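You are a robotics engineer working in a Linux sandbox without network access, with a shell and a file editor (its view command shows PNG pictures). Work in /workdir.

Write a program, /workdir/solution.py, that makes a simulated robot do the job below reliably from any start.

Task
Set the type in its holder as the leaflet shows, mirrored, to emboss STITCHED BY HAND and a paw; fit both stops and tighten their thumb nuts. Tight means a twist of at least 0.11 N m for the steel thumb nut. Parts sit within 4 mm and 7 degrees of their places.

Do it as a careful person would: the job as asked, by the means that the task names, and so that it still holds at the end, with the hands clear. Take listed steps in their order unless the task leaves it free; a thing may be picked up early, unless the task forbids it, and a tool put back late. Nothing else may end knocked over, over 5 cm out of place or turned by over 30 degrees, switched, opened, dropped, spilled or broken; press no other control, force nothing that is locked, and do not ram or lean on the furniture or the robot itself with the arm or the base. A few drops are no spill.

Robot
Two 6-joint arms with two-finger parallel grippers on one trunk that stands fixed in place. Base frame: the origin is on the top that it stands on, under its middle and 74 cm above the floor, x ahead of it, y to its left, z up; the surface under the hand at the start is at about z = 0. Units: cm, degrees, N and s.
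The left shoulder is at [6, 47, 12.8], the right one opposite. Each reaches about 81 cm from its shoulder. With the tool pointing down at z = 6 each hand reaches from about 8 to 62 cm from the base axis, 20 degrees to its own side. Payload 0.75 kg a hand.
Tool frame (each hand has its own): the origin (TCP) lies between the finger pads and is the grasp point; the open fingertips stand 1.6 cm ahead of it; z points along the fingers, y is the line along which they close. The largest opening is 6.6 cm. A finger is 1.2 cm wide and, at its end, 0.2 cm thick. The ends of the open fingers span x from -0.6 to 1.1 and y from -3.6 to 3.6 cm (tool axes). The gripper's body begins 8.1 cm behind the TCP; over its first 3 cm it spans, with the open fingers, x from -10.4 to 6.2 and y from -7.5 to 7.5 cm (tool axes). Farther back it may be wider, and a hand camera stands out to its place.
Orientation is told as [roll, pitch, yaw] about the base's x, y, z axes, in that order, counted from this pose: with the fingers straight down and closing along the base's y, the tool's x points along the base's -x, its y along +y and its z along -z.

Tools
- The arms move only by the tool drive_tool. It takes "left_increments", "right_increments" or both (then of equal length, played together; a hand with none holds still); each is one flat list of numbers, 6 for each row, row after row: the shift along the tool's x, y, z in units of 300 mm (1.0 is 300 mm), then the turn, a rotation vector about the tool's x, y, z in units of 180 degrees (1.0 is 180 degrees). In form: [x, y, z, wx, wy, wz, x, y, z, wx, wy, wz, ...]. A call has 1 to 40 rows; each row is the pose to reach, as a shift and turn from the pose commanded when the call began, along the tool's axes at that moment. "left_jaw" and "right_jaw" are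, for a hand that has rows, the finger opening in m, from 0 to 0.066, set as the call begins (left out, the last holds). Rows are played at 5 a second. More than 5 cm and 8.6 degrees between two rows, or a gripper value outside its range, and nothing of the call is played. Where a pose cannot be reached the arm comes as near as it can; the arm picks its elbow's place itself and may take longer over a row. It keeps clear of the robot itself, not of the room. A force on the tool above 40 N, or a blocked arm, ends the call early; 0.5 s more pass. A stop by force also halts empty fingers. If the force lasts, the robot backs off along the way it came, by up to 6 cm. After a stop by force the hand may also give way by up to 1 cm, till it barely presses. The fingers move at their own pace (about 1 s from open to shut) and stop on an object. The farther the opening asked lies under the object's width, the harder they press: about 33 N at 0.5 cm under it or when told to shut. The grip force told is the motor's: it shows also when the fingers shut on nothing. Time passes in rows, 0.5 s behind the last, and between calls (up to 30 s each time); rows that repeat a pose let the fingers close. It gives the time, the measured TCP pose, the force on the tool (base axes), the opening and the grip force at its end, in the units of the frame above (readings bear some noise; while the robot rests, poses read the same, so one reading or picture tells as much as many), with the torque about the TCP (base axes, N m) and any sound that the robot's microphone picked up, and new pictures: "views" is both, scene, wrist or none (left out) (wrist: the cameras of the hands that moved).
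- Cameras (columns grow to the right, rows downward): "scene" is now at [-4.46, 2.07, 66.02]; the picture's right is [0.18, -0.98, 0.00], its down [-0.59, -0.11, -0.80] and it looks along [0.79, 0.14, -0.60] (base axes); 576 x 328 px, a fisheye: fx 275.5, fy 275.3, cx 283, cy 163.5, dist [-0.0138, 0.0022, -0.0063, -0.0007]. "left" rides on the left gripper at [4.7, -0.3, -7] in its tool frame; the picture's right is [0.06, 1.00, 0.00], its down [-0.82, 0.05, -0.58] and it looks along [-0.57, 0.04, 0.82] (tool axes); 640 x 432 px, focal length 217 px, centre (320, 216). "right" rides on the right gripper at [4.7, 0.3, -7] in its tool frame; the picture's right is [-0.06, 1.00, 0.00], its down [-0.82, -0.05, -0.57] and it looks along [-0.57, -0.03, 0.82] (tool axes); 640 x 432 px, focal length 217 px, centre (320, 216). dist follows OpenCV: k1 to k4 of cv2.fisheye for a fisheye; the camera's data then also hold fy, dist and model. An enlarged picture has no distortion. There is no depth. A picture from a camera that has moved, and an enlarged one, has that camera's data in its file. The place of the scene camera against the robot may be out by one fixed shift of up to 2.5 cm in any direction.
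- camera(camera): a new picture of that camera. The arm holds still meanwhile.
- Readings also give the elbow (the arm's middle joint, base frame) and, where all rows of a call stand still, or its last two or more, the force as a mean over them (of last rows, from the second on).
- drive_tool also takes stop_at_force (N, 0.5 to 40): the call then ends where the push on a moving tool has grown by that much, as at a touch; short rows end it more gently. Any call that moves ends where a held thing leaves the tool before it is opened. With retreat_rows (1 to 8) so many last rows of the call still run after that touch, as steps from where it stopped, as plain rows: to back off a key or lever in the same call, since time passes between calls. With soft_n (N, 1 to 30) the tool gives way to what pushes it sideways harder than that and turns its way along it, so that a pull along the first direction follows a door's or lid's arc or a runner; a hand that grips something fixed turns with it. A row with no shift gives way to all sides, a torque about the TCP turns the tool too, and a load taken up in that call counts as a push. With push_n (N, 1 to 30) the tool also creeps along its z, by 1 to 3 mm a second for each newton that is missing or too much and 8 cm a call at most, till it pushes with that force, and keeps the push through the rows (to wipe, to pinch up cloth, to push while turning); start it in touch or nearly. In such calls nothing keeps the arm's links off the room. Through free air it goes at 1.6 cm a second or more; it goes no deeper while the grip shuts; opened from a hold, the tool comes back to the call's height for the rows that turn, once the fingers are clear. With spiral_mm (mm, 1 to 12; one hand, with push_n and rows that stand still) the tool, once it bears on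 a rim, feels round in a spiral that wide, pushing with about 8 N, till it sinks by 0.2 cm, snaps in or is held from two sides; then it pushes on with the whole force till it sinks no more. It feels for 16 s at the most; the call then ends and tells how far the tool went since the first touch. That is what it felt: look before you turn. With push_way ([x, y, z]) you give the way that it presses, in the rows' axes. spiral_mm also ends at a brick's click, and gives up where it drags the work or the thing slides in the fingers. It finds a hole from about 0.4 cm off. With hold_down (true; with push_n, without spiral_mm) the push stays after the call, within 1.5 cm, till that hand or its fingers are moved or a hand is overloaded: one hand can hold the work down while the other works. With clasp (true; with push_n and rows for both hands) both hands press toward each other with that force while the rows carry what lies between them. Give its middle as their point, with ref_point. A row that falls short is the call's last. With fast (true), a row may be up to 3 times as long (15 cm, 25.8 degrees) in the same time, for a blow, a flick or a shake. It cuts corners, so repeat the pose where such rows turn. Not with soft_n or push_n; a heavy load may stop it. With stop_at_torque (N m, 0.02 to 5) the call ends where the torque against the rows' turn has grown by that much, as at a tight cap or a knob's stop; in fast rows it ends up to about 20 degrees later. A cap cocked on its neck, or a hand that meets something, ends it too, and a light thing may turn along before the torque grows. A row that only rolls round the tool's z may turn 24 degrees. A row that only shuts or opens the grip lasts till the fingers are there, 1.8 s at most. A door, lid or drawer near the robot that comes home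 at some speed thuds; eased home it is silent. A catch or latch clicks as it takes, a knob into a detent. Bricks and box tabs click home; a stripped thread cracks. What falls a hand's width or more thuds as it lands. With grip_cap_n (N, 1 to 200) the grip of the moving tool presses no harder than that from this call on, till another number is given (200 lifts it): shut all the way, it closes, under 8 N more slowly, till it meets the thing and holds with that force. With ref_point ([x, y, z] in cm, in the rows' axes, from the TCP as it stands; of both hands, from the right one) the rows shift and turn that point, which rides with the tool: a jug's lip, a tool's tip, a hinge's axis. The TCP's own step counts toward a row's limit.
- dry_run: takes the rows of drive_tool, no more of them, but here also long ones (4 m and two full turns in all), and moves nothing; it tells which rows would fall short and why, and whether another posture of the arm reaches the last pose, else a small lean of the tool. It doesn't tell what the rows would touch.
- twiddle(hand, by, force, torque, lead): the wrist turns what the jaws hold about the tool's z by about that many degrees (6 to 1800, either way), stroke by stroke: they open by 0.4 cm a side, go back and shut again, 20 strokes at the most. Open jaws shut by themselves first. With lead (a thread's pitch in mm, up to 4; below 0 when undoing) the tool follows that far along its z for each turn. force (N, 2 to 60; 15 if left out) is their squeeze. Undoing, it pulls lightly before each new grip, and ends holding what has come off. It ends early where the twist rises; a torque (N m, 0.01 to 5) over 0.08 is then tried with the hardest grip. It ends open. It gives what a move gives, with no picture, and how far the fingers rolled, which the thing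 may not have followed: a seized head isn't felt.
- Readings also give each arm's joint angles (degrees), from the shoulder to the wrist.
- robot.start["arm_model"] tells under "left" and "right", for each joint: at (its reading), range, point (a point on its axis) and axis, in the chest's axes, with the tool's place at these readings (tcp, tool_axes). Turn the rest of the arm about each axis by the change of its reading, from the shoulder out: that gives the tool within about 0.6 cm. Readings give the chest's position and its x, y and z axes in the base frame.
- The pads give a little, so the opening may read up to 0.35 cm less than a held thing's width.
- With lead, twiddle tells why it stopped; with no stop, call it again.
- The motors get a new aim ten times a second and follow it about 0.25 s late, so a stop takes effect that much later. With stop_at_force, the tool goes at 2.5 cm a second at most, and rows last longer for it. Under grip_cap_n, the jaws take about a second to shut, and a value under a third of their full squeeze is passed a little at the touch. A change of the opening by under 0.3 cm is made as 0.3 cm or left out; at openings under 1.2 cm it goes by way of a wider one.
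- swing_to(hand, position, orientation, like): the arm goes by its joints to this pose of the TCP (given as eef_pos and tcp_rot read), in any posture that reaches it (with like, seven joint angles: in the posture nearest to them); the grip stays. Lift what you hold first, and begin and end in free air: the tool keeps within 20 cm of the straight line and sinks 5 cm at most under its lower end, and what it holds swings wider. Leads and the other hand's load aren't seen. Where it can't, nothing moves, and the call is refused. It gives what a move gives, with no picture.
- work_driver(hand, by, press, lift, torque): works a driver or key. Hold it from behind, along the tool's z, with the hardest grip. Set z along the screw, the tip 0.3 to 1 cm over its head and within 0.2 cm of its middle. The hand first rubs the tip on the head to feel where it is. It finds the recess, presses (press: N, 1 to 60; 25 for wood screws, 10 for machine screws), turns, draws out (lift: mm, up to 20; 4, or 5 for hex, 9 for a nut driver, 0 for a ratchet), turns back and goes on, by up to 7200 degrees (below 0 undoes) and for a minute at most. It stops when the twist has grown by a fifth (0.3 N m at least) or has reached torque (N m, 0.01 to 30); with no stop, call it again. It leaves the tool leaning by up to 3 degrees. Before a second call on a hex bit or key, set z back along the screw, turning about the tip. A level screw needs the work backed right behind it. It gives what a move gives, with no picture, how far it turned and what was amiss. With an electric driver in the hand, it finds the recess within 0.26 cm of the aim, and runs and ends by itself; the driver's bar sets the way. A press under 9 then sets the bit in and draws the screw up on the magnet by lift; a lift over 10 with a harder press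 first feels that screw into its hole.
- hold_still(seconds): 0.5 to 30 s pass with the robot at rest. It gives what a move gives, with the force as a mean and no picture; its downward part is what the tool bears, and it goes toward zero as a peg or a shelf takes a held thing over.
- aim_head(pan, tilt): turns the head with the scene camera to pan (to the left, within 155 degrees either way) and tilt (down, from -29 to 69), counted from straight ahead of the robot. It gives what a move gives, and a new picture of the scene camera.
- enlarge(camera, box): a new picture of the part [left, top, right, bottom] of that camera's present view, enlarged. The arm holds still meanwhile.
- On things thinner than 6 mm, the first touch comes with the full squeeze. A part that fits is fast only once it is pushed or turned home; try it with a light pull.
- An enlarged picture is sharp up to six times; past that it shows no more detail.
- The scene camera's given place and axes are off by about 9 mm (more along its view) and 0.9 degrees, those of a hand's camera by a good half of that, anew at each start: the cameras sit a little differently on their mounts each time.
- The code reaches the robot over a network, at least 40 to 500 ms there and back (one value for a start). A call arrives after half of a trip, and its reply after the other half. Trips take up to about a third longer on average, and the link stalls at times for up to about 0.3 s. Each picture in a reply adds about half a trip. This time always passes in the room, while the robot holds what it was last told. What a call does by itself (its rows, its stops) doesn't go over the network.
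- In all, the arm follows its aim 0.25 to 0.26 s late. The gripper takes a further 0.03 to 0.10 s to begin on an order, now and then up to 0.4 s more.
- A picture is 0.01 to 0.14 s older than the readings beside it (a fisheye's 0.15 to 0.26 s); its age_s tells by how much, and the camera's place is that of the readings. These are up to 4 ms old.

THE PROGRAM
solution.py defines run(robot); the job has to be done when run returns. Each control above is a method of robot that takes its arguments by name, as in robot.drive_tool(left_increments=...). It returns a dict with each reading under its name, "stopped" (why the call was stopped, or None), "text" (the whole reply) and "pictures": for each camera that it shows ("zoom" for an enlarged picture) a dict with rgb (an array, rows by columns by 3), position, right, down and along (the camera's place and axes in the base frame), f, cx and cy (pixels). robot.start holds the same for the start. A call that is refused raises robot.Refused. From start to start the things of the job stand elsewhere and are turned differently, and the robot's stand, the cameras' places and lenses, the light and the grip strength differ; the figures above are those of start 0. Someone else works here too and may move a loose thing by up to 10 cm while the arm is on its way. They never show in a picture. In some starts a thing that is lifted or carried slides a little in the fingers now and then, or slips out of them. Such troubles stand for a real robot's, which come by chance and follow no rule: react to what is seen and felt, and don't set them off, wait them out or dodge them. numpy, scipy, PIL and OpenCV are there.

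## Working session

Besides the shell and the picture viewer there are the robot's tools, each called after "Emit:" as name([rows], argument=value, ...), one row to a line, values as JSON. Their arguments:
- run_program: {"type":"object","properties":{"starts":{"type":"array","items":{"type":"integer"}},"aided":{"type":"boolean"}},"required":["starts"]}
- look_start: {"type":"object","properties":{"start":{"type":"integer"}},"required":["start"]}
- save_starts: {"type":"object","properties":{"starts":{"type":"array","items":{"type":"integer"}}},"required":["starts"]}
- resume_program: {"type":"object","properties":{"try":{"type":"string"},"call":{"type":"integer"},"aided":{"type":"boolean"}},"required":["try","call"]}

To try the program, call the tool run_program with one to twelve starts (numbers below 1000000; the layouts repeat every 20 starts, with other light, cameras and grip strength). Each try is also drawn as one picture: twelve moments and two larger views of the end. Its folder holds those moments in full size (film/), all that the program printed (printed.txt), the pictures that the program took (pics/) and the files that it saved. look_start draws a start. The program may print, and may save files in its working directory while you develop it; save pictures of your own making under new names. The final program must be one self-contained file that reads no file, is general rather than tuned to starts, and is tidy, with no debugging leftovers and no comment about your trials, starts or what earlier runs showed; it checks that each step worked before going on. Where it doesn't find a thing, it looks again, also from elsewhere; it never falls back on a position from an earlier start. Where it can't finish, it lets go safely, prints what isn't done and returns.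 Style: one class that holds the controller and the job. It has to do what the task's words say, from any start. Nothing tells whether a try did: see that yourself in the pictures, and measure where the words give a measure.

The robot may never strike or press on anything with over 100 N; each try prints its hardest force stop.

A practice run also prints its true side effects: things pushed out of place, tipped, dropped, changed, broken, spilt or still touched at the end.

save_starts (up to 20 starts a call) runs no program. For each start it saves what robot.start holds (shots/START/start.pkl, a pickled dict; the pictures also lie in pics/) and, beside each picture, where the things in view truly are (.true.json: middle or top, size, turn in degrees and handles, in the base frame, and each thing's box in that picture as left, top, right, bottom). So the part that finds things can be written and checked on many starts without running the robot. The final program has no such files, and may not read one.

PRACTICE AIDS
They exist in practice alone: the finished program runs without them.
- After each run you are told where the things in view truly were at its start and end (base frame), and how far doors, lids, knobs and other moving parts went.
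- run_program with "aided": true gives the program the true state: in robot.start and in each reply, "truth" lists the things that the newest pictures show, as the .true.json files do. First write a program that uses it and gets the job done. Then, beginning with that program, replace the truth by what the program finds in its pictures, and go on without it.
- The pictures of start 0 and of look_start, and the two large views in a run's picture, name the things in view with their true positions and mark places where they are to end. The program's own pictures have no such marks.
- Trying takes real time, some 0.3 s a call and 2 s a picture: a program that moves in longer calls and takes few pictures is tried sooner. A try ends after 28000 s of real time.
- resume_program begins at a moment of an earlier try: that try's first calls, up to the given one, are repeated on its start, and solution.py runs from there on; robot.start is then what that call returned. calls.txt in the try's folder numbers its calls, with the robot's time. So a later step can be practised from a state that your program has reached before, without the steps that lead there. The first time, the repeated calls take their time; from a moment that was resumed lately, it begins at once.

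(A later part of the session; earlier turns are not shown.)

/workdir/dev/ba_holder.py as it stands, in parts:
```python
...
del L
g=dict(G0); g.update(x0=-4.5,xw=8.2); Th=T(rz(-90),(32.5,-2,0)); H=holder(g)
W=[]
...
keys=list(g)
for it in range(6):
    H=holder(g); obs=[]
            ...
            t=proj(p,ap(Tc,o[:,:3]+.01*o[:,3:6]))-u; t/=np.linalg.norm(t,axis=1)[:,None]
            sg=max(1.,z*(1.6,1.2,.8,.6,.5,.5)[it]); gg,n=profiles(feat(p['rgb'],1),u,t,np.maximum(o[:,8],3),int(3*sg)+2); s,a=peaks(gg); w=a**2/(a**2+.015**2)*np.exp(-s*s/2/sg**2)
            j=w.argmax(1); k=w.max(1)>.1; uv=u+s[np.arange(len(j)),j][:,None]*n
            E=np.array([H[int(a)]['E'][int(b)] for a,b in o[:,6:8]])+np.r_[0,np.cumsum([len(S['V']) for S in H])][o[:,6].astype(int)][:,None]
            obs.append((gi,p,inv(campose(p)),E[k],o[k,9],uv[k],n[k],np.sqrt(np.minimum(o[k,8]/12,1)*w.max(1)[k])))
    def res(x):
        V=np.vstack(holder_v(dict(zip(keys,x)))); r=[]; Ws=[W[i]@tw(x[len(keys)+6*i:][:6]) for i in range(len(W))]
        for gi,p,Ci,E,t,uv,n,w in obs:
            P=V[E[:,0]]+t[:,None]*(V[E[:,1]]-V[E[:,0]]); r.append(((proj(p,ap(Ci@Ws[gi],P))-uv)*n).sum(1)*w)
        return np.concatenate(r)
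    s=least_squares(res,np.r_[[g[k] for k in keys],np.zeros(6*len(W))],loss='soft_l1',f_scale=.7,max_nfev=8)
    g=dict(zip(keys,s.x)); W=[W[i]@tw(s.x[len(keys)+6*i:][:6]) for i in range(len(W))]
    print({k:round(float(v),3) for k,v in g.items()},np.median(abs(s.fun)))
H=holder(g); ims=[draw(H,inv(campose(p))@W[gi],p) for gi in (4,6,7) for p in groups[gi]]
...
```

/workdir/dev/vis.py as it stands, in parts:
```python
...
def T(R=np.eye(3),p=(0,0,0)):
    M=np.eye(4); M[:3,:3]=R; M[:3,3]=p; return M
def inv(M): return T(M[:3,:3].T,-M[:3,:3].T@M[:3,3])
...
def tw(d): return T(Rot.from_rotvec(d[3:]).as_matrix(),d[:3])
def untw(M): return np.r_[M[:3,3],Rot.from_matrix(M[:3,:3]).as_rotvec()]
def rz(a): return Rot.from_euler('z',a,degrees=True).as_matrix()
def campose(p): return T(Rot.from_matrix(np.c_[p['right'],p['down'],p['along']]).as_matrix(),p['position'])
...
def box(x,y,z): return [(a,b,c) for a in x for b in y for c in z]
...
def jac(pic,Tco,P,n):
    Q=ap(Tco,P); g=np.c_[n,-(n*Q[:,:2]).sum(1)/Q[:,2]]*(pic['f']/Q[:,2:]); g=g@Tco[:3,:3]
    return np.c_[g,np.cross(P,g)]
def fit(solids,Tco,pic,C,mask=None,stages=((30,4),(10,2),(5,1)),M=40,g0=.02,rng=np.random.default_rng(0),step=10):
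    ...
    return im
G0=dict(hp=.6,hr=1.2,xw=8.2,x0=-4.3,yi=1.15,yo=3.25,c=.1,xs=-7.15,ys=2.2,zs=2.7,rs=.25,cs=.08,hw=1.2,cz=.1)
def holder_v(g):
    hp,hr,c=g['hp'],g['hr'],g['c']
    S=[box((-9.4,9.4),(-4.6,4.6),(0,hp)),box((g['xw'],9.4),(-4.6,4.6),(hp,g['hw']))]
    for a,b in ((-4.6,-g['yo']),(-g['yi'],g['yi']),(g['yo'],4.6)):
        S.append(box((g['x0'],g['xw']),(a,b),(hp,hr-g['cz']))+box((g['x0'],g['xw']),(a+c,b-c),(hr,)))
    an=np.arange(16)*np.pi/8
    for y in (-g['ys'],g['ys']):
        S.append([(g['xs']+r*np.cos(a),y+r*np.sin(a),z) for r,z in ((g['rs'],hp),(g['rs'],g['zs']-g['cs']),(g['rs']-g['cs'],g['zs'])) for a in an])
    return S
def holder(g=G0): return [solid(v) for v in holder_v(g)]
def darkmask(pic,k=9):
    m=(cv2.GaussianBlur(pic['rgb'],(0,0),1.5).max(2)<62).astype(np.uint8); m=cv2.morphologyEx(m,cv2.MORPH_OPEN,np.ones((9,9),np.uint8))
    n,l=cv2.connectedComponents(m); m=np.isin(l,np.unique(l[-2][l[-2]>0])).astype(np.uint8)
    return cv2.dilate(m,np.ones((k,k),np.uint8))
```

View /workdir/tmp/a.png

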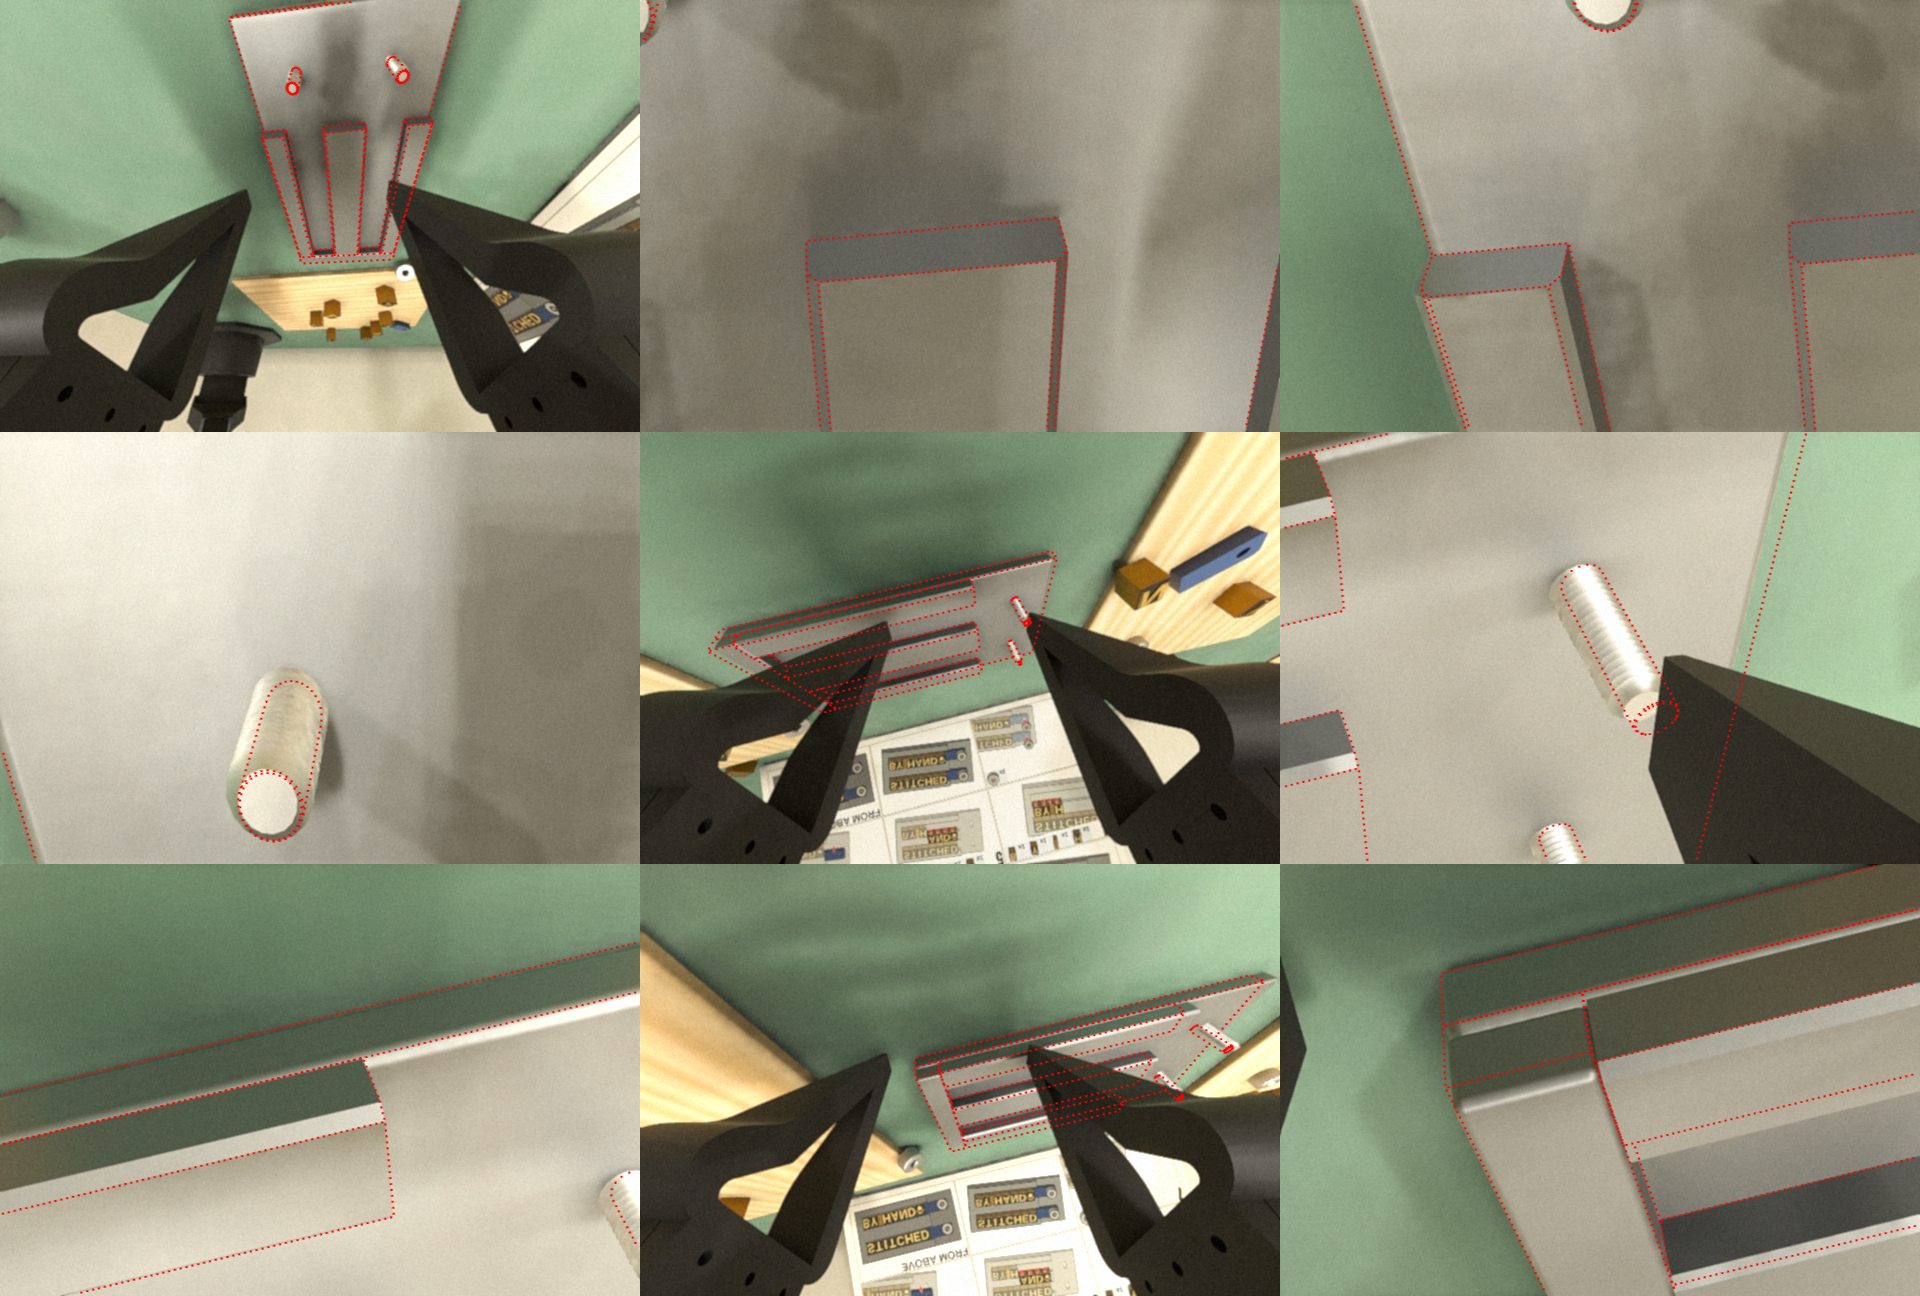

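```bash
cd /workdir; sed -i 's/^g=dict(G0); g.update(x0=-4.5,xw=8.2);/g=dict(G0); g.update(x0=-4.5,xw=8.15,hp=.8,hr=1.6,hw=1.6,rs=.3,cs=.09,cz=.2,c=.1,xs=-7.2);/; s/for it in range(6):/for it in range(9):/; s/(1.6,1.2,.8,.6,.5,.5)\[it\]/(1.6,1.2,1,.8,.8,.6,.6,.5,.5)[it]/' dev/ba_holder.py; python3 dev/ba_holder.py
```

```text
{'hp': 0.784, 'hr': 1.614, 'xw': 8.192, 'x0': -4.519, 'yi': 1.16, 'yo': 3.268, 'c': 0.098, 'xs': -7.221, 'ys': 2.21, 'zs': 2.703, 'rs': 0.284, 'cs': 0.079, 'hw': 1.597, 'cz': 0.192} 0.4599520838153043
{'hp': 0.787, 'hr': 1.619, 'xw': 8.212, 'x0': -4.529, 'yi': 1.164, 'yo': 3.273, 'c': 0.103, 'xs': -7.225, 'ys': 2.214, 'zs': 2.728, 'rs': 0.284, 'cs': 0.085, 'hw': 1.598, 'cz': 0.194} 0.4088108165369601
{'hp': 0.793, 'hr': 1.629, 'xw': 8.21, 'x0': -4.531, 'yi': 1.165, 'yo': 3.273, 'c': 0.105, 'xs': -7.228, 'ys': 2.219, 'zs': 2.753, 'rs': 0.29, 'cs': 0.086, 'hw': 1.611, 'cz': 0.201} 0.38674436787251115
{'hp': 0.792, 'hr': 1.628, 'xw': 8.21, 'x0': -4.532, 'yi': 1.166, 'yo': 3.274, 'c': 0.105, 'xs': -7.233, 'ys': 2.223, 'zs': 2.754, 'rs': 0.296, 'cs': 0.09, 'hw': 1.612, 'cz': 0.2} 0.3685672002851811
{'hp': 0.792, 'hr': 1.627, 'xw': 8.211, 'x0': -4.533, 'yi': 1.166, 'yo': 3.273, 'c': 0.106, 'xs': -7.236, 'ys': 2.224, 'zs': 2.751, 'rs': 0.299, 'cs': 0.093, 'hw': 1.614, 'cz': 0.202} 0.3638283340930226
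{'hp': 0.792, 'hr': 1.626, 'xw': 8.211, 'x0': -4.533, 'yi': 1.166, 'yo': 3.273, 'c': 0.107, 'xs': -7.236, 'ys': 2.224, 'zs': 2.751, 'rs': 0.3, 'cs': 0.094, 'hw': 1.613, 'cz': 0.203} 0.34817653380170344
{'hp': 0.791, 'hr': 1.626, 'xw': 8.211, 'x0': -4.533, 'yi': 1.167, 'yo': 3.273, 'c': 0.107, 'xs': -7.236, 'ys': 2.224, 'zs': 2.75, 'rs': 0.3, 'cs': 0.094, 'hw': 1.613, 'cz': 0.204} 0.349172592115496
{'hp': 0.791, 'hr': 1.625, 'xw': 8.212, 'x0': -4.532, 'yi': 1.167, 'yo': 3.272, 'c': 0.107, 'xs': -7.234, 'ys': 2.224, 'zs': 2.75, 'rs': 0.301, 'cs': 0.095, 'hw': 1.612, 'cz': 0.204} 0.34247819763704146
{'hp': 0.791, 'hr': 1.624, 'xw': 8.212, 'x0': -4.532, 'yi': 1.167, 'yo': 3.272, 'c': 0.108, 'xs': -7.234, 'ys': 2.224, 'zs': 2.75, 'rs': 0.301, 'cs': 0.095, 'hw': 1.612, 'cz': 0.204} 0.3422704579426707
```

View /workdir/tmp/a.png

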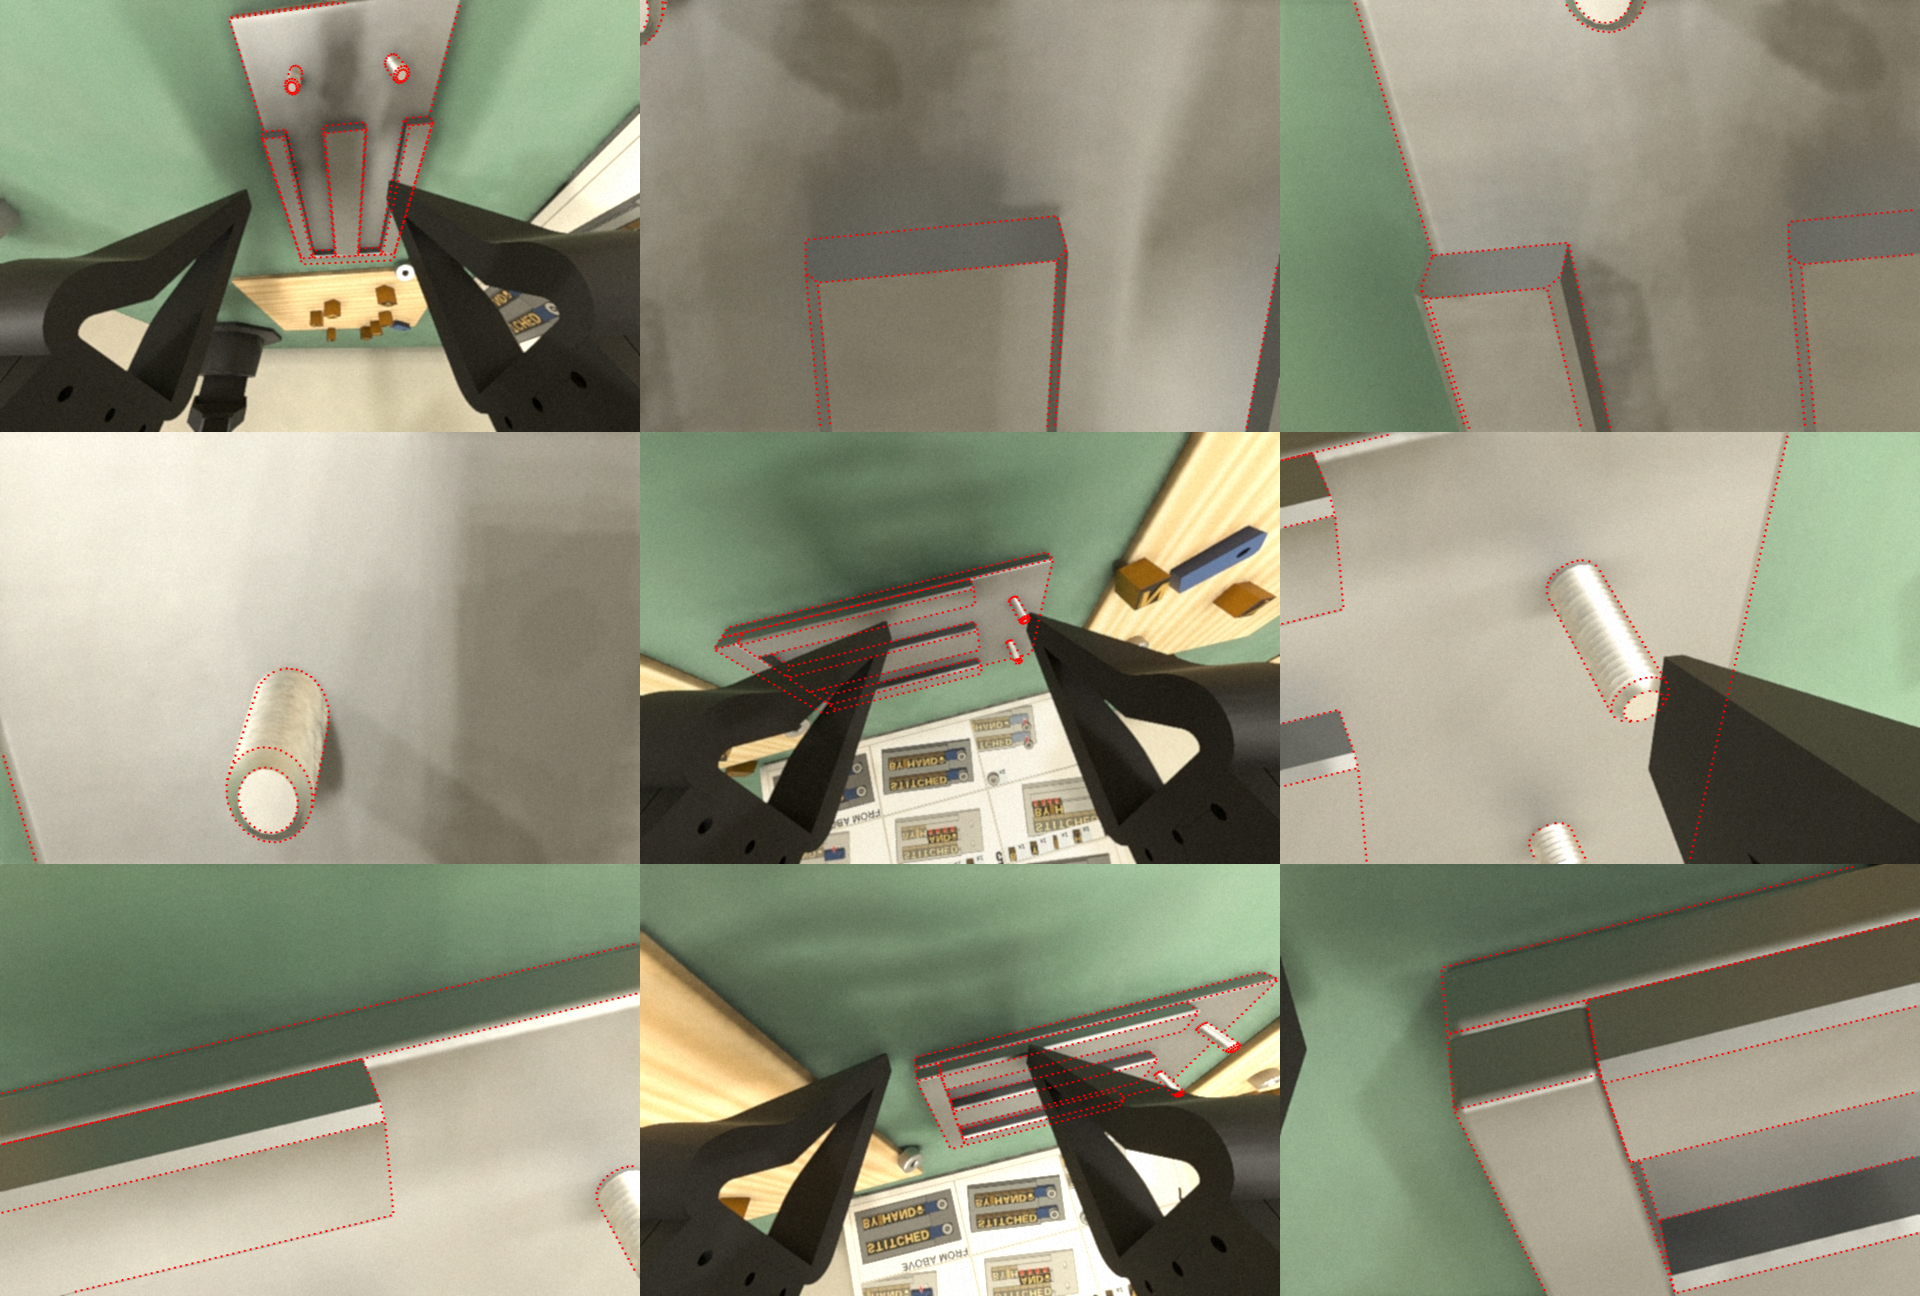

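```bash
cd /workdir; python3 - <<'E'
s=open('dev/vis.py').read()
s=s.replace("G0=dict(hp=.6,hr=1.2,xw=8.2,x0=-4.3,yi=1.15,yo=3.25,c=.1,xs=-7.15,ys=2.2,zs=2.7,rs=.25,cs=.08,hw=1.2,cz=.1)","G0=dict(hp=.79,hr=1.6,xw=8.15,x0=-4.5,yi=1.16,yo=3.24,c=.1,xs=-7.17,zs=2.7,rs=.3,cs=.09,hw=1.6,cz=.2,L=9.35,W=4.56,Wr=4.6)")
s=s.replace("S=[box((-9.4,9.4),(-4.6,4.6),(0,hp)),box((g['xw'],9.4),(-4.6,4.6),(hp,g['hw']))]","L,W=g['L'],g['W']; S=[box((-L,L),(-W,W),(0,hp)),box((g['xw'],L),(-W,W),(hp,g['hw']))]")
s=s.replace("((-4.6,-g['yo']),(-g['yi'],g['yi']),(g['yo'],4.6))","((-g['Wr'],-g['yo']),(-g['yi'],g['yi']),(g['yo'],g['Wr']))").replace("(-g['ys'],g['ys'])","(-2.2,2.2)")
open('dev/vis.py','w').write(s)
s=open('dev/ba_holder.py').read()
s=s.replace("g.update(x0=-4.5,xw=8.15,hp=.8,hr=1.6,hw=1.6,rs=.3,cs=.09,cz=.2,c=.1,xs=-7.2);","").replace("range(9)","range(6)").replace("(1.6,1.2,1,.8,.8,.6,.6,.5,.5)","(1,.8,.6,.6,.5,.5)")
s=s.replace("        return np.concatenate(r)","        g_=dict(zip(keys,x)); return np.concatenate(r+[np.full(400,200*(g_['yi']+g_['yo']-4.4))])")
open('dev/ba_holder.py','w').write(s)
E
python3 dev/ba_holder.py
```

```text
{'hp': 0.791, 'hr': 1.599, 'xw': 8.153, 'x0': -4.5, 'yi': 1.159, 'yo': 3.242, 'c': 0.103, 'xs': -7.173, 'zs': 2.7, 'rs': 0.298, 'cs': 0.089, 'hw': 1.599, 'cz': 0.2, 'L': 9.35, 'W': 4.552, 'Wr': 4.604} 0.3732307196887603
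{'hp': 0.825, 'hr': 1.623, 'xw': 8.117, 'x0': -4.507, 'yi': 1.166, 'yo': 3.234, 'c': 0.116, 'xs': -7.163, 'zs': 2.691, 'rs': 0.283, 'cs': 0.07, 'hw': 1.608, 'cz': 0.279, 'L': 9.294, 'W': 4.504, 'Wr': 4.596} 0.30914008196181403
{'hp': 0.834, 'hr': 1.629, 'xw': 8.116, 'x0': -4.525, 'yi': 1.168, 'yo': 3.232, 'c': 0.119, 'xs': -7.184, 'zs': 2.694, 'rs': 0.279, 'cs': 0.069, 'hw': 1.608, 'cz': 0.316, 'L': 9.296, 'W': 4.493, 'Wr': 4.597} 0.2854747006788717
{'hp': 0.837, 'hr': 1.633, 'xw': 8.119, 'x0': -4.534, 'yi': 1.168, 'yo': 3.232, 'c': 0.12, 'xs': -7.199, 'zs': 2.711, 'rs': 0.281, 'cs': 0.078, 'hw': 1.609, 'cz': 0.329, 'L': 9.302, 'W': 4.491, 'Wr': 4.598} 0.27904704838021716
{'hp': 0.838, 'hr': 1.635, 'xw': 8.121, 'x0': -4.537, 'yi': 1.168, 'yo': 3.232, 'c': 0.12, 'xs': -7.206, 'zs': 2.724, 'rs': 0.284, 'cs': 0.082, 'hw': 1.609, 'cz': 0.334, 'L': 9.305, 'W': 4.49, 'Wr': 4.599} 0.2730891534864781
{'hp': 0.84, 'hr': 1.637, 'xw': 8.122, 'x0': -4.54, 'yi': 1.168, 'yo': 3.232, 'c': 0.12, 'xs': -7.216, 'zs': 2.732, 'rs': 0.288, 'cs': 0.086, 'hw': 1.611, 'cz': 0.336, 'L': 9.307, 'W': 4.489, 'Wr': 4.599} 0.27106159062415547
```

```bash
cd /workdir; python3 - <<'E'
s=open('dev/vis.py').read()
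s=s.replace("hp=.79,","hp=.8,b=.06,").replace("L=9.35,W=4.56,Wr=4.6","L=9.38,W=4.6")
s=s.replace("S=[box((-L,L),(-W,W),(0,hp)),box((g['xw'],L),(-W,W),(hp,g['hw']))]","b=g['b']; S=[box((-L,L),(-W,W),(0,hp-b))+box((b-L,L-b),(b-W,W-b),(hp,)),box((g['xw'],L),(-W,W),(hp,g['hw']-b))+box((g['xw']+b,L-b),(b-W,W-b),(g['hw'],))]").replace("g['Wr']","W")
open('dev/vis.py','w').write(s)
s=open('dev/ba_holder.py').read()
s=s.replace("np.full(400,200*(g_['yi']+g_['yo']-4.4))","np.full(1,0.)")
s=s.replace("j=w.argmax(1); k=w.max(1)>.1;","du=u[:,None]-u[None]; near=((abs((du*n[:,None]).sum(2))<4.5)&(np.linalg.norm(du,axis=2)<9)&(abs(t@t.T)>.97)&(o[:,None,6:8]!=o[None,:,6:8]).any(2)&(o[:,6]<5)[:,None]&(abs((du*n[:,None]).sum(2))>.7)).any(1); w[near]*=.15\n            j=w.argmax(1); k=w.max(1)>.03;")
s=s.replace("np.sqrt(np.minimum","(z**.5)*np.sqrt(np.minimum")
s=s.replace("print({k:round(float(v),3)","print({k:round(float(v*4.4/(g['yi']+g['yo'])),3)")
open('dev/ba_holder.py','w').write(s)
E
python3 dev/ba_holder.py
```

```text
{'hp': 0.796, 'b': 0.049, 'hr': 1.59, 'xw': 8.093, 'x0': -4.467, 'yi': 1.161, 'yo': 3.239, 'c': 0.11, 'xs': -7.149, 'zs': 2.681, 'rs': 0.283, 'cs': 0.076, 'hw': 1.597, 'cz': 0.183, 'L': 9.309, 'W': 4.562} 0.3046386247118872
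{'hp': 0.8, 'b': 0.043, 'hr': 1.611, 'xw': 8.103, 'x0': -4.473, 'yi': 1.16, 'yo': 3.24, 'c': 0.111, 'xs': -7.159, 'zs': 2.702, 'rs': 0.283, 'cs': 0.08, 'hw': 1.606, 'cz': 0.187, 'L': 9.304, 'W': 4.564} 0.28639911137351615
{'hp': 0.811, 'b': 0.036, 'hr': 1.623, 'xw': 8.114, 'x0': -4.493, 'yi': 1.161, 'yo': 3.239, 'c': 0.112, 'xs': -7.176, 'zs': 2.741, 'rs': 0.287, 'cs': 0.084, 'hw': 1.624, 'cz': 0.198, 'L': 9.307, 'W': 4.563} 0.28446214705962025
{'hp': 0.801, 'b': 0.033, 'hr': 1.61, 'xw': 8.127, 'x0': -4.495, 'yi': 1.161, 'yo': 3.239, 'c': 0.113, 'xs': -7.18, 'zs': 2.727, 'rs': 0.292, 'cs': 0.088, 'hw': 1.624, 'cz': 0.193, 'L': 9.307, 'W': 4.566} 0.28083834203073577
{'hp': 0.79, 'b': 0.031, 'hr': 1.598, 'xw': 8.126, 'x0': -4.498, 'yi': 1.162, 'yo': 3.238, 'c': 0.114, 'xs': -7.185, 'zs': 2.707, 'rs': 0.296, 'cs': 0.091, 'hw': 1.62, 'cz': 0.206, 'L': 9.301, 'W': 4.568} 0.2709096539732093
{'hp': 0.785, 'b': 0.029, 'hr': 1.594, 'xw': 8.127, 'x0': -4.505, 'yi': 1.161, 'yo': 3.239, 'c': 0.114, 'xs': -7.191, 'zs': 2.699, 'rs': 0.298, 'cs': 0.093, 'hw': 1.618, 'cz': 0.196, 'L': 9.302, 'W': 4.568} 0.26814172334882314
```

```bash
cd /workdir; python3 - <<'E'
import re
s=open('dev/vis.py').read()
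s=re.sub(r"G0=dict\(.*\)\n","G0=dict(hp=.8,b=.04,hr=1.6,xw=8.14,x0=-4.5,yi=1.16,yo=3.24,c=.11,xs=-7.19,zs=2.7,rs=.3,cs=.09,hw=1.6,cz=.2,L=9.33,W=4.58)\n",s)
open('dev/vis.py','w').write(s)
E
cat > dev/pnp6.py <<'E'
import sys,pickle,time; sys.path.insert(0,'dev')
from vis import *; from kin import *
np.set_printoptions(precision=2,suppress=True,linewidth=200)
L=pickle.load(open('runs/006_start4/log.pkl','rb')); M=pickle.load(open('runs/006_start4/arm.pkl','rb')); H=holder(); Th=T(rz(-90),(32.5,-2,0)); out=[]
for l in L:
    p=l['pic']; h=l['tag'].split()[0]
    if p is None: continue
    z=p['f']/217; Wp=Th if ('base' in l['tag'] or 'pose' in l['tag']) else W
    T1,inf=fit(H,inv(campose(p))@Wp,p,np.diag([1.5,1.5,1.,.06,.06,.06])**2,darkmask(p),stages=((int(30*z),3*z),(int(10*z),2*z),(6,1.5),(4,1)) if Wp is Th else ((12,2),(6,1.5),(4,1)),M=200 if Wp is Th else 40)
    W=campose(p)@T1; st=l['state']; A=Arm(M[h]); pm=np.array(st[h+'_eef_pos']); Rm=rot(st[h+'_tcp_rot']); q=A.ik(pm,Rm,np.array(st[h+'_joint angles'])[IDX])
    out.append(dict(h=h,tag=l['tag'],q=q,qc=A.ik(*l['cmd'][h],q),Tm=T(Rm,pm),Tc=campose(p),Tch=T1,score=inf['score'],cov=inf['cov']))
pickle.dump(out,open('tmp/pnp6.pkl','wb'))
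E
python3 dev/pnp6.py; python3 - <<'E'
import sys,pickle; sys.path.insert(0,'dev')
from vis import *; from kin import *
np.set_printoptions(precision=2,suppress=True,linewidth=200)
O=pickle.load(open('tmp/pnp6.pkl','rb')); M=pickle.load(open('runs/006_start4/arm.pkl','rb')); Th=T(rz(-90),(32.5,-2,0))
for i,o in enumerate(O):
    if o['h']!='right' or ('step' in o['tag'] and i%3) or ('turn' in o['tag'] and i%2): continue
    X=inv(o['Tm'])@o['Tc']; Tt=Th@inv(o['Tch'])@inv(X); A=Arm(M[o['h']])
    print(o['tag'][6:].ljust(6),'%.2f'%o['score'],'dp',Tt[:3,3]-o['Tm'][:3,3],'dq',A.ik(Tt[:3,3],Tt[:3,:3],o['q'])-o['q'],'q-qc',o['q']-o['qc'])
print(X)
E
```

```text
base   0.71 dp [0.24 0.21 0.49] dq [-0.88 -0.51 -0.03  2.03 -0.71  1.74] q-qc [-0.16  0.42  0.45 -0.02  0.16 -0.25]
step0  0.70 dp [0.28 0.23 0.49] dq [-0.92 -0.43 -0.17  2.07 -0.66  1.73] q-qc [ 0.11  0.38  0.61 -0.06 -0.1   0.12]
step0  0.67 dp [0.26 0.17 0.47] dq [-1.   -0.68  0.31  2.26 -1.01  1.76] q-qc [ 0.27  0.49  0.51 -0.07 -0.1   0.18]
step0  0.69 dp [0.26 0.19 0.47] dq [-0.93 -0.52  0.02  2.1  -0.72  1.78] q-qc [-0.09  1.26 -0.22 -0.1   0.29 -0.27]
step0  0.72 dp [0.3  0.2  0.45] dq [-0.97 -0.54  0.09  2.11 -0.88  1.63] q-qc [-0.12  2.01 -0.15 -0.09  0.29 -0.18]
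step0  0.74 dp [0.3  0.25 0.43] dq [-1.03 -0.15 -0.57  2.31 -0.25  1.53] q-qc [-0.1   2.61 -0.12 -0.11  0.32 -0.25]
step0  0.75 dp [0.33 0.26 0.45] dq [-1.08  0.09 -1.04  2.34  0.27  1.41] q-qc [-0.14  2.79 -0.11 -0.05  0.27 -0.29]
step0  0.75 dp [0.33 0.26 0.44] dq [-1.09 -0.07 -0.72  2.39 -0.12  1.46] q-qc [ 0.19  2.07  0.48 -0.03 -0.04  0.12]
step0  0.72 dp [0.29 0.19 0.44] dq [-1.03 -0.42 -0.11  2.24 -0.61  1.58] q-qc [ 0.27  1.32  0.54 -0.1  -0.08  0.2 ]
step1  0.70 dp [0.28 0.2  0.5 ] dq [-0.93 -0.41 -0.21  2.05 -0.54  1.73] q-qc [-0.05  0.43  0.44 -0.1   0.11 -0.13]
step1  0.71 dp [0.26 0.19 0.49] dq [-0.89 -0.59  0.12  2.   -0.85  1.76] q-qc [-0.17  0.34  0.74 -0.05 -0.19 -0.36]
step1  0.71 dp [0.28 0.21 0.47] dq [-0.95 -0.46 -0.07  2.13 -0.7   1.71] q-qc [ 0.16  1.74 -0.58 -0.13  0.49  0.09]
step1  0.72 dp [0.3  0.26 0.45] dq [-0.99 -0.38 -0.21  2.24 -0.68  1.57] q-qc [ 0.08  2.75 -0.01 -0.09  0.21  0.03]
step1  0.73 dp [0.31 0.29 0.43] dq [-0.95  0.16 -1.13  2.12  0.29  1.66] q-qc [ 0.14  2.84 -0.18 -0.11  0.29  0.09]
step1  0.77 dp [0.28 0.34 0.41] dq [-0.76  0.42 -1.56  1.77  0.71  1.95] q-qc [ 0.13  2.69  0.06 -0.12  0.2   0.09]
step1  0.74 dp [0.3  0.29 0.43] dq [-0.89  0.19 -1.17  2.03  0.34  1.72] q-qc [-0.18  1.42  0.75 -0.06 -0.11 -0.26]
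step1  0.71 dp [0.24 0.21 0.47] dq [-0.91 -0.52  0.02  2.11 -0.78  1.71] q-qc [-0.14  0.5   0.47 -0.06 -0.07 -0.23]
step2  0.71 dp [0.25 0.22 0.46] dq [-0.89 -0.34 -0.28  2.04 -0.48  1.75] q-qc [-0.07  0.71  0.77 -0.09 -0.14 -0.15]
step2  0.72 dp [0.26 0.24 0.5 ] dq [-0.9  -0.27 -0.46  2.06 -0.34  1.75] q-qc [-0.04  0.91  0.67 -0.14 -0.16 -0.11]
step2  0.70 dp [0.29 0.19 0.49] dq [-0.97 -0.39 -0.23  2.13 -0.52  1.65] q-qc [-0.05  0.83 -0.45 -0.09  0.38 -0.23]
step2  0.71 dp [0.28 0.19 0.49] dq [-0.98 -0.54  0.04  2.17 -0.78  1.64] q-qc [-0.04  0.66 -0.31 -0.09  0.4  -0.22]
step2  0.70 dp [0.28 0.18 0.48] dq [-1.02 -0.4  -0.19  2.25 -0.51  1.63] q-qc [-0.05  0.56 -0.36 -0.1   0.56 -0.23]
step2  0.72 dp [0.27 0.21 0.48] dq [-0.98 -0.64  0.22  2.22 -1.01  1.64] q-qc [-0.04  0.35 -0.17 -0.08  0.35 -0.23]
step2  0.72 dp [0.27 0.23 0.47] dq [-0.95 -0.56  0.1   2.17 -0.94  1.66] q-qc [-0.01  0.69  0.48 -0.12  0.03 -0.18]
step2  0.71 dp [0.25 0.19 0.45] dq [-0.94 -0.53  0.08  2.14 -0.79  1.69] q-qc [-0.03  0.95  0.65 -0.1  -0.04 -0.2 ]
turn0  0.72 dp [0.27 0.19 0.46] dq [-0.99 -0.53  0.03  2.21 -0.76  1.61] q-qc [-0.1   1.66  0.38  0.13 -0.25 -0.3 ]
turn0  0.74 dp [0.27 0.19 0.44] dq [-1.01 -0.45 -0.08  2.26 -0.63  1.56] q-qc [ 0.2   1.73  0.73 -0.19 -0.49  0.27]
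turn0  0.72 dp [0.27 0.18 0.47] dq [-0.97 -0.47 -0.07  2.15 -0.6   1.64] q-qc [ 0.2   0.87  0.88 -0.36 -0.34  0.17]
turn0  0.71 dp [0.3  0.22 0.5 ] dq [-0.98 -0.49 -0.05  2.17 -0.77  1.67] q-qc [ 0.19  0.34  0.56 -0.23 -0.12  0.22]
turn0  0.69 dp [0.26 0.23 0.49] dq [-0.89 -0.52  0.02  2.04 -0.79  1.73] q-qc [-0.2   0.9  -0.25  0.15  0.85 -0.28]
turn0  0.72 dp [0.29 0.23 0.44] dq [-0.97 -0.56  0.16  2.18 -1.02  1.63] q-qc [-0.17  1.71 -0.23  0.06  0.41 -0.27]
turn1  0.73 dp [0.29 0.18 0.46] dq [-1.01 -0.58  0.17  2.22 -0.88  1.59] q-qc [ 0.26  2.7  -0.04 -0.42  0.21  0.34]
turn1  0.73 dp [0.29 0.23 0.49] dq [-0.98 -0.45 -0.12  2.21 -0.64  1.6 ] q-qc [ 0.02  2.15  0.72  0.05 -0.17 -0.01]
turn1  0.71 dp [0.25 0.22 0.48] dq [-0.91 -0.5  -0.02  2.1  -0.75  1.71] q-qc [-0.1   0.69  0.63  0.02 -0.16 -0.1 ]
turn1  0.71 dp [0.25 0.21 0.46] dq [-0.9  -0.49 -0.04  2.03 -0.73  1.73] q-qc [-0.18  0.45  0.42  0.21 -0.05 -0.28]
turn1  0.71 dp [0.29 0.2  0.51] dq [-0.98 -0.43 -0.25  2.11 -0.52  1.68] q-qc [-0.    1.11 -0.36 -0.08  0.58 -0.07]
turn1  0.72 dp [0.28 0.19 0.42] dq [-1.02 -0.62  0.29  2.25 -1.03  1.57] q-qc [ 0.13  2.62 -0.25  0.06  0.33 -0.06]
turn2  0.73 dp [0.27 0.21 0.43] dq [-0.98 -0.58  0.18  2.22 -0.95  1.58] q-qc [ 0.08  2.49 -0.06 -0.11  0.21  0.22]
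turn2  0.72 dp [0.24 0.23 0.46] dq [-0.94 -0.6   0.18  2.22 -0.95  1.62] q-qc [-0.03  2.45 -0.02 -0.12  0.2  -0.08]
turn2  0.72 dp [0.28 0.22 0.46] dq [-0.97 -0.41 -0.16  2.18 -0.62  1.63] q-qc [-0.02  2.41  0.13 -0.18  0.14 -0.26]
turn2  0.72 dp [0.33 0.21 0.44] dq [-1.02 -0.38 -0.17  2.18 -0.65  1.6 ] q-qc [ 0.02  2.37  0.1  -0.05  0.13 -0.54]
turn2  0.72 dp [0.33 0.21 0.43] dq [-1.03 -0.3  -0.31  2.19 -0.48  1.58] q-qc [ 0.02  2.24  0.55 -0.05 -0.33  0.35]
turn2  0.73 dp [0.29 0.24 0.45] dq [-0.97 -0.37 -0.2   2.16 -0.62  1.66] q-qc [ 0.02  2.21  0.67 -0.05 -0.37  0.25]
pose   0.78 dp [0.28 0.4  0.46] dq [-0.71  0.62 -1.95  1.68  1.33  2.13] q-qc [ 0.16  2.69 -0.28  0.06  0.12  0.06]
pose   0.76 dp [-0.12  0.19  0.57] dq [-0.71  0.14 -1.31  2.47  1.22  2.09] q-qc [-0.09  0.3   0.71  0.11 -0.11  0.5 ]
pose   0.70 dp [-0.57  0.07  0.56] dq [-0.06 -0.17 -0.73  1.66  1.61  2.77] q-qc [-0.13  2.75 -0.02 -0.06  0.04  0.25]
pose   0.68 dp [-0.24 -0.62  0.44] dq [-1.28 -1.14  1.04  2.75  0.67  1.26] q-qc [-0.32  2.35  0.21  0.03 -0.06  0.26]
pose   0.70 dp [ 0.09 -0.92  0.61] dq [-1.63 -0.86  0.25  2.26  1.94  1.18] q-qc [ 0.13  0.27  0.5  -0.21  0.38  0.39]
pose   0.71 dp [-0.03 -0.22  0.84] dq [-1.5   1.9  -4.79  3.65  5.89  1.94] q-qc [-0.27  0.21  1.04  0.07 -0.65 -0.38]
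pose   0.62 dp [-0.29 -0.19  0.51] dq [-0.92 -0.47 -0.1   2.79  1.04  1.51] q-qc [-0.11  2.61  0.17 -0.01 -0.41 -0.43]
pose   0.68 dp [-0.15  0.14  0.6 ] dq [-0.82 -0.18 -0.82  2.58  0.83  1.77] q-qc [ 0.14  2.5   0.17  0.09 -0.19 -0.15]
pose   0.74 dp [0.18 0.3  0.47] dq [-0.57  0.23 -1.28  1.49  0.55  2.38] q-qc [ 0.19  0.56  0.16 -0.06  0.08  0.  ]
pose   0.78 dp [0.01 0.1  0.62] dq [-0.9  -0.36 -0.53  2.44  0.26  1.66] q-qc [-0.06 -0.18  1.52 -0.15 -0.66  0.44]
pose   0.70 dp [-0.03 -0.08  0.78] dq [-1.49 -0.02 -1.37  3.87  1.76  1.12] q-qc [-0.05  0.07  0.78  0.12 -0.16  0.04]
pose   0.70 dp [-0.45  0.33  0.69] dq [-0.07  1.46 -3.7   1.76  4.05  2.97] q-qc [ 0.04  2.21  0.72  0.1  -0.27  0.2 ]
pose   0.60 dp [-0.22 -0.52  0.57] dq [-1.49 -1.04  0.7   3.45  0.91  0.94] q-qc [-0.03  2.48  0.14 -0.04  0.27  0.34]
pose   0.67 dp [-0.27 -0.82  0.36] dq [-1.02 -1.91  2.43  1.96 -0.55  1.49] q-qc [ 0.15  2.38  1.12  0.   -0.5   0.04]
[[-0.06 -0.82 -0.58  4.75]
 [ 1.   -0.05 -0.04  0.4 ]
 [ 0.   -0.58  0.82 -7.04]
 [ 0.    0.    0.    1.  ]]
```

```bash
cd /workdir; python3 - <<'E'
import sys,pickle; sys.path.insert(0,'dev')
from vis import *; from kin import *
from scipy.optimize import least_squares
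np.set_printoptions(precision=2,suppress=True,linewidth=200)
O=pickle.load(open('tmp/pnp6.pkl','rb')); M=pickle.load(open('runs/006_start4/arm.pkl','rb')); Th=T(rz(-90),(32.5,-2,0))
for h in ('right','left'):
    A=Arm(M[h]); S=[o for i,o in enumerate(O) if o['h']==h and ('pose' in o['tag'] or i%6==0)]
    def err(x,o):
        X=inv(o['Tm'])@o['Tc']@tw(x[6:12]*[1,1,1,.01745,.01745,.01745]); p,R=A.fk(o['q']+x[:6])
        return untw(inv(o['Tch'])@inv(T(R,p)@X)@Th@tw(np.r_[x[12:14],0,0,0,x[14]*.01745]))
    def res(x):
        r=[np.linalg.cholesky(np.linalg.inv(o['cov']+np.diag([.02]*3+[.001]*3)**2)).T@err(x,o) for o in S]
        return np.r_[np.ravel(r),x/np.r_[[2]*6,[.4]*3,[.5]*3,.05,.05,.3]]
    s=least_squares(res,np.zeros(15),loss='soft_l1'); print(h,'dq',s.x[:6],'mount',s.x[6:12],'holder',s.x[12:]); print(np.sqrt(np.diag(np.linalg.inv(s.jac.T@s.jac))))
    for o in S[-17:]: print(o['tag'],'%.2f'%o['score'],err(s.x,o)*[10,10,10,57.3,57.3,57.3],np.sqrt(np.diag(o['cov']))*[10,10,10,57.3,57.3,57.3])
E
```

```text
right dq [-0.91 -0.95 -0.07  1.64  0.7   2.09] mount [ 0.11 -0.56  0.04  0.86 -0.11  0.03] holder [-0.05  0.01 -0.37]
[0.11 0.19 0.29 0.13 0.3  0.53 0.07 0.12 0.16 0.1  0.31 0.42 0.06 0.05 0.18]
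right turn1 0.72 [ 0.07  0.03 -0.5   0.01  0.37 -0.  ] [0.08 0.04 0.15 0.23 0.23 0.06]
right turn2 0.72 [-0.06 -0.03 -0.13 -0.03  0.17  0.02] [0.08 0.04 0.14 0.23 0.23 0.06]
right turn2 0.73 [-0.17  0.06 -0.24 -0.01  0.17 -0.02] [0.08 0.04 0.14 0.23 0.23 0.06]
right pose 0.78 [ 0.1  -0.04 -0.34 -0.23 -1.1  -0.08] [0.46 0.1  0.34 0.52 0.59 0.15]
right pose 0.76 [ 0.52 -0.2   0.71 -0.3  -0.49 -0.12] [0.25 0.14 0.37 0.68 0.4  0.13]
right pose 0.70 [-0.77 -0.9   0.3   0.32 -0.91 -0.06] [0.32 0.13 0.27 0.49 0.47 0.11]
right pose 0.68 [-0.13  0.41 -0.06 -0.76  0.4  -0.12] [0.23 0.46 0.84 0.81 0.6  0.24]
right pose 0.70 [ 1.34 -0.61  1.27 -1.35 -0.18 -0.24] [0.16 0.25 0.6  0.93 0.39 0.14]
right pose 0.71 [-1.27 -1.78  2.59 -2.77 -1.27 -0.68] [0.25 0.16 0.44 0.53 0.48 0.13]
right pose 0.62 [-0.03  0.47 -0.14 -0.53 -0.13  0.2 ] [0.41 0.23 0.45 0.55 0.73 0.25]
right pose 0.68 [ 0.32 -0.09  1.29 -0.29 -0.27  0.09] [0.26 0.19 0.42 0.56 0.48 0.17]
right pose 0.74 [ 0.7   0.1  -0.31  0.21 -0.8  -0.2 ] [0.44 0.17 0.51 0.82 0.65 0.17]
right pose 0.78 [ 0.53  0.33  1.34 -0.13 -0.09  0.16] [0.21 0.22 0.53 0.74 0.53 0.17]
right pose 0.70 [ 0.85 -0.73  2.33 -1.52  0.11  0.09] [0.29 0.2  0.53 0.67 0.52 0.15]
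right pose 0.70 [-1.3  -0.49  1.13 -0.36 -1.79 -0.2 ] [0.32 0.15 0.38 0.57 0.56 0.13]
right pose 0.60 [-0.09  0.24  0.45 -1.24  0.55 -0.13] [0.33 0.47 0.79 0.73 0.7  0.31]
right pose 0.67 [-0.51  0.66 -0.36  0.03  0.67  0.09] [0.19 0.36 0.71 0.77 0.49 0.2 ]
left dq [ 0.99  0.84  0.03 -3.38 -0.45 -1.73] mount [ 0.57  0.33 -1.03  0.3   0.24  0.23] holder [-0.22 -0.03  0.07]
[0.09 0.2  0.17 0.1  0.2  0.59 0.06 0.11 0.15 0.1  0.34 0.47 0.08 0.06 0.16]
left turn1 0.74 [-0.04  0.28 -0.51 -0.06  0.48 -0.04] [0.08 0.04 0.15 0.21 0.21 0.06]
left turn2 0.75 [-0.04  0.06  0.11  0.23  0.23  0.02] [0.09 0.04 0.16 0.23 0.22 0.05]
left turn2 0.79 [ 0.14  0.08 -0.02 -0.39 -0.34  0.05] [0.1  0.05 0.17 0.22 0.23 0.05]
left pose 0.78 [-0.17 -0.    1.32  0.05 -0.31  0.14] [0.15 0.13 0.32 0.53 0.23 0.13]
left pose 0.80 [ 0.11 -0.31  0.78 -0.21 -0.26 -0.03] [0.2  0.13 0.37 0.58 0.36 0.12]
left pose 0.75 [-0.25 -0.3  -0.07  0.6  -0.52  0.11] [0.29 0.12 0.24 0.42 0.42 0.1 ]
left pose 0.65 [-0.48  0.65 -0.81 -0.16 -0.94 -0.76] [0.31 0.21 0.34 0.37 0.42 0.21]
left pose 0.81 [ 1.41 -0.35  0.17 -0.99  0.36  0.07] [0.55 0.19 0.54 0.67 0.6  0.21]
left pose 0.76 [-1.78 -1.9   4.4  -4.24 -1.91 -0.8 ] [0.2  0.17 0.48 0.58 0.45 0.13]
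left pose 0.65 [-0.08  0.44 -0.74 -0.53 -0.27  0.29] [0.4  0.21 0.39 0.5  0.71 0.23]
left pose 0.78 [ 0.13  0.43 -0.36  0.32 -0.88 -0.04] [0.24 0.24 0.52 0.68 0.49 0.18]
left pose 0.79 [ 0.19 -0.36  1.59  0.21 -0.2  -0.07] [0.16 0.16 0.41 0.67 0.32 0.14]
left pose 0.75 [ 1.13 -0.62  1.45 -0.62  0.23  0.1 ] [0.26 0.19 0.48 0.66 0.54 0.16]
left pose 0.72 [ 0.4   0.41  0.14  0.29 -0.15  0.27] [0.29 0.16 0.36 0.48 0.47 0.14]
left pose 0.72 [ 0.27 -0.32  0.22  0.4   0.22  0.24] [0.28 0.13 0.34 0.46 0.49 0.11]
left pose 0.61 [-0.66  0.25 -0.14 -0.68 -1.13 -0.74] [0.31 0.2  0.33 0.34 0.4  0.18]
left pose 0.74 [-0.21  0.24 -0.95 -0.11 -0.44 -0.38] [0.34 0.26 0.46 0.54 0.54 0.25]
```

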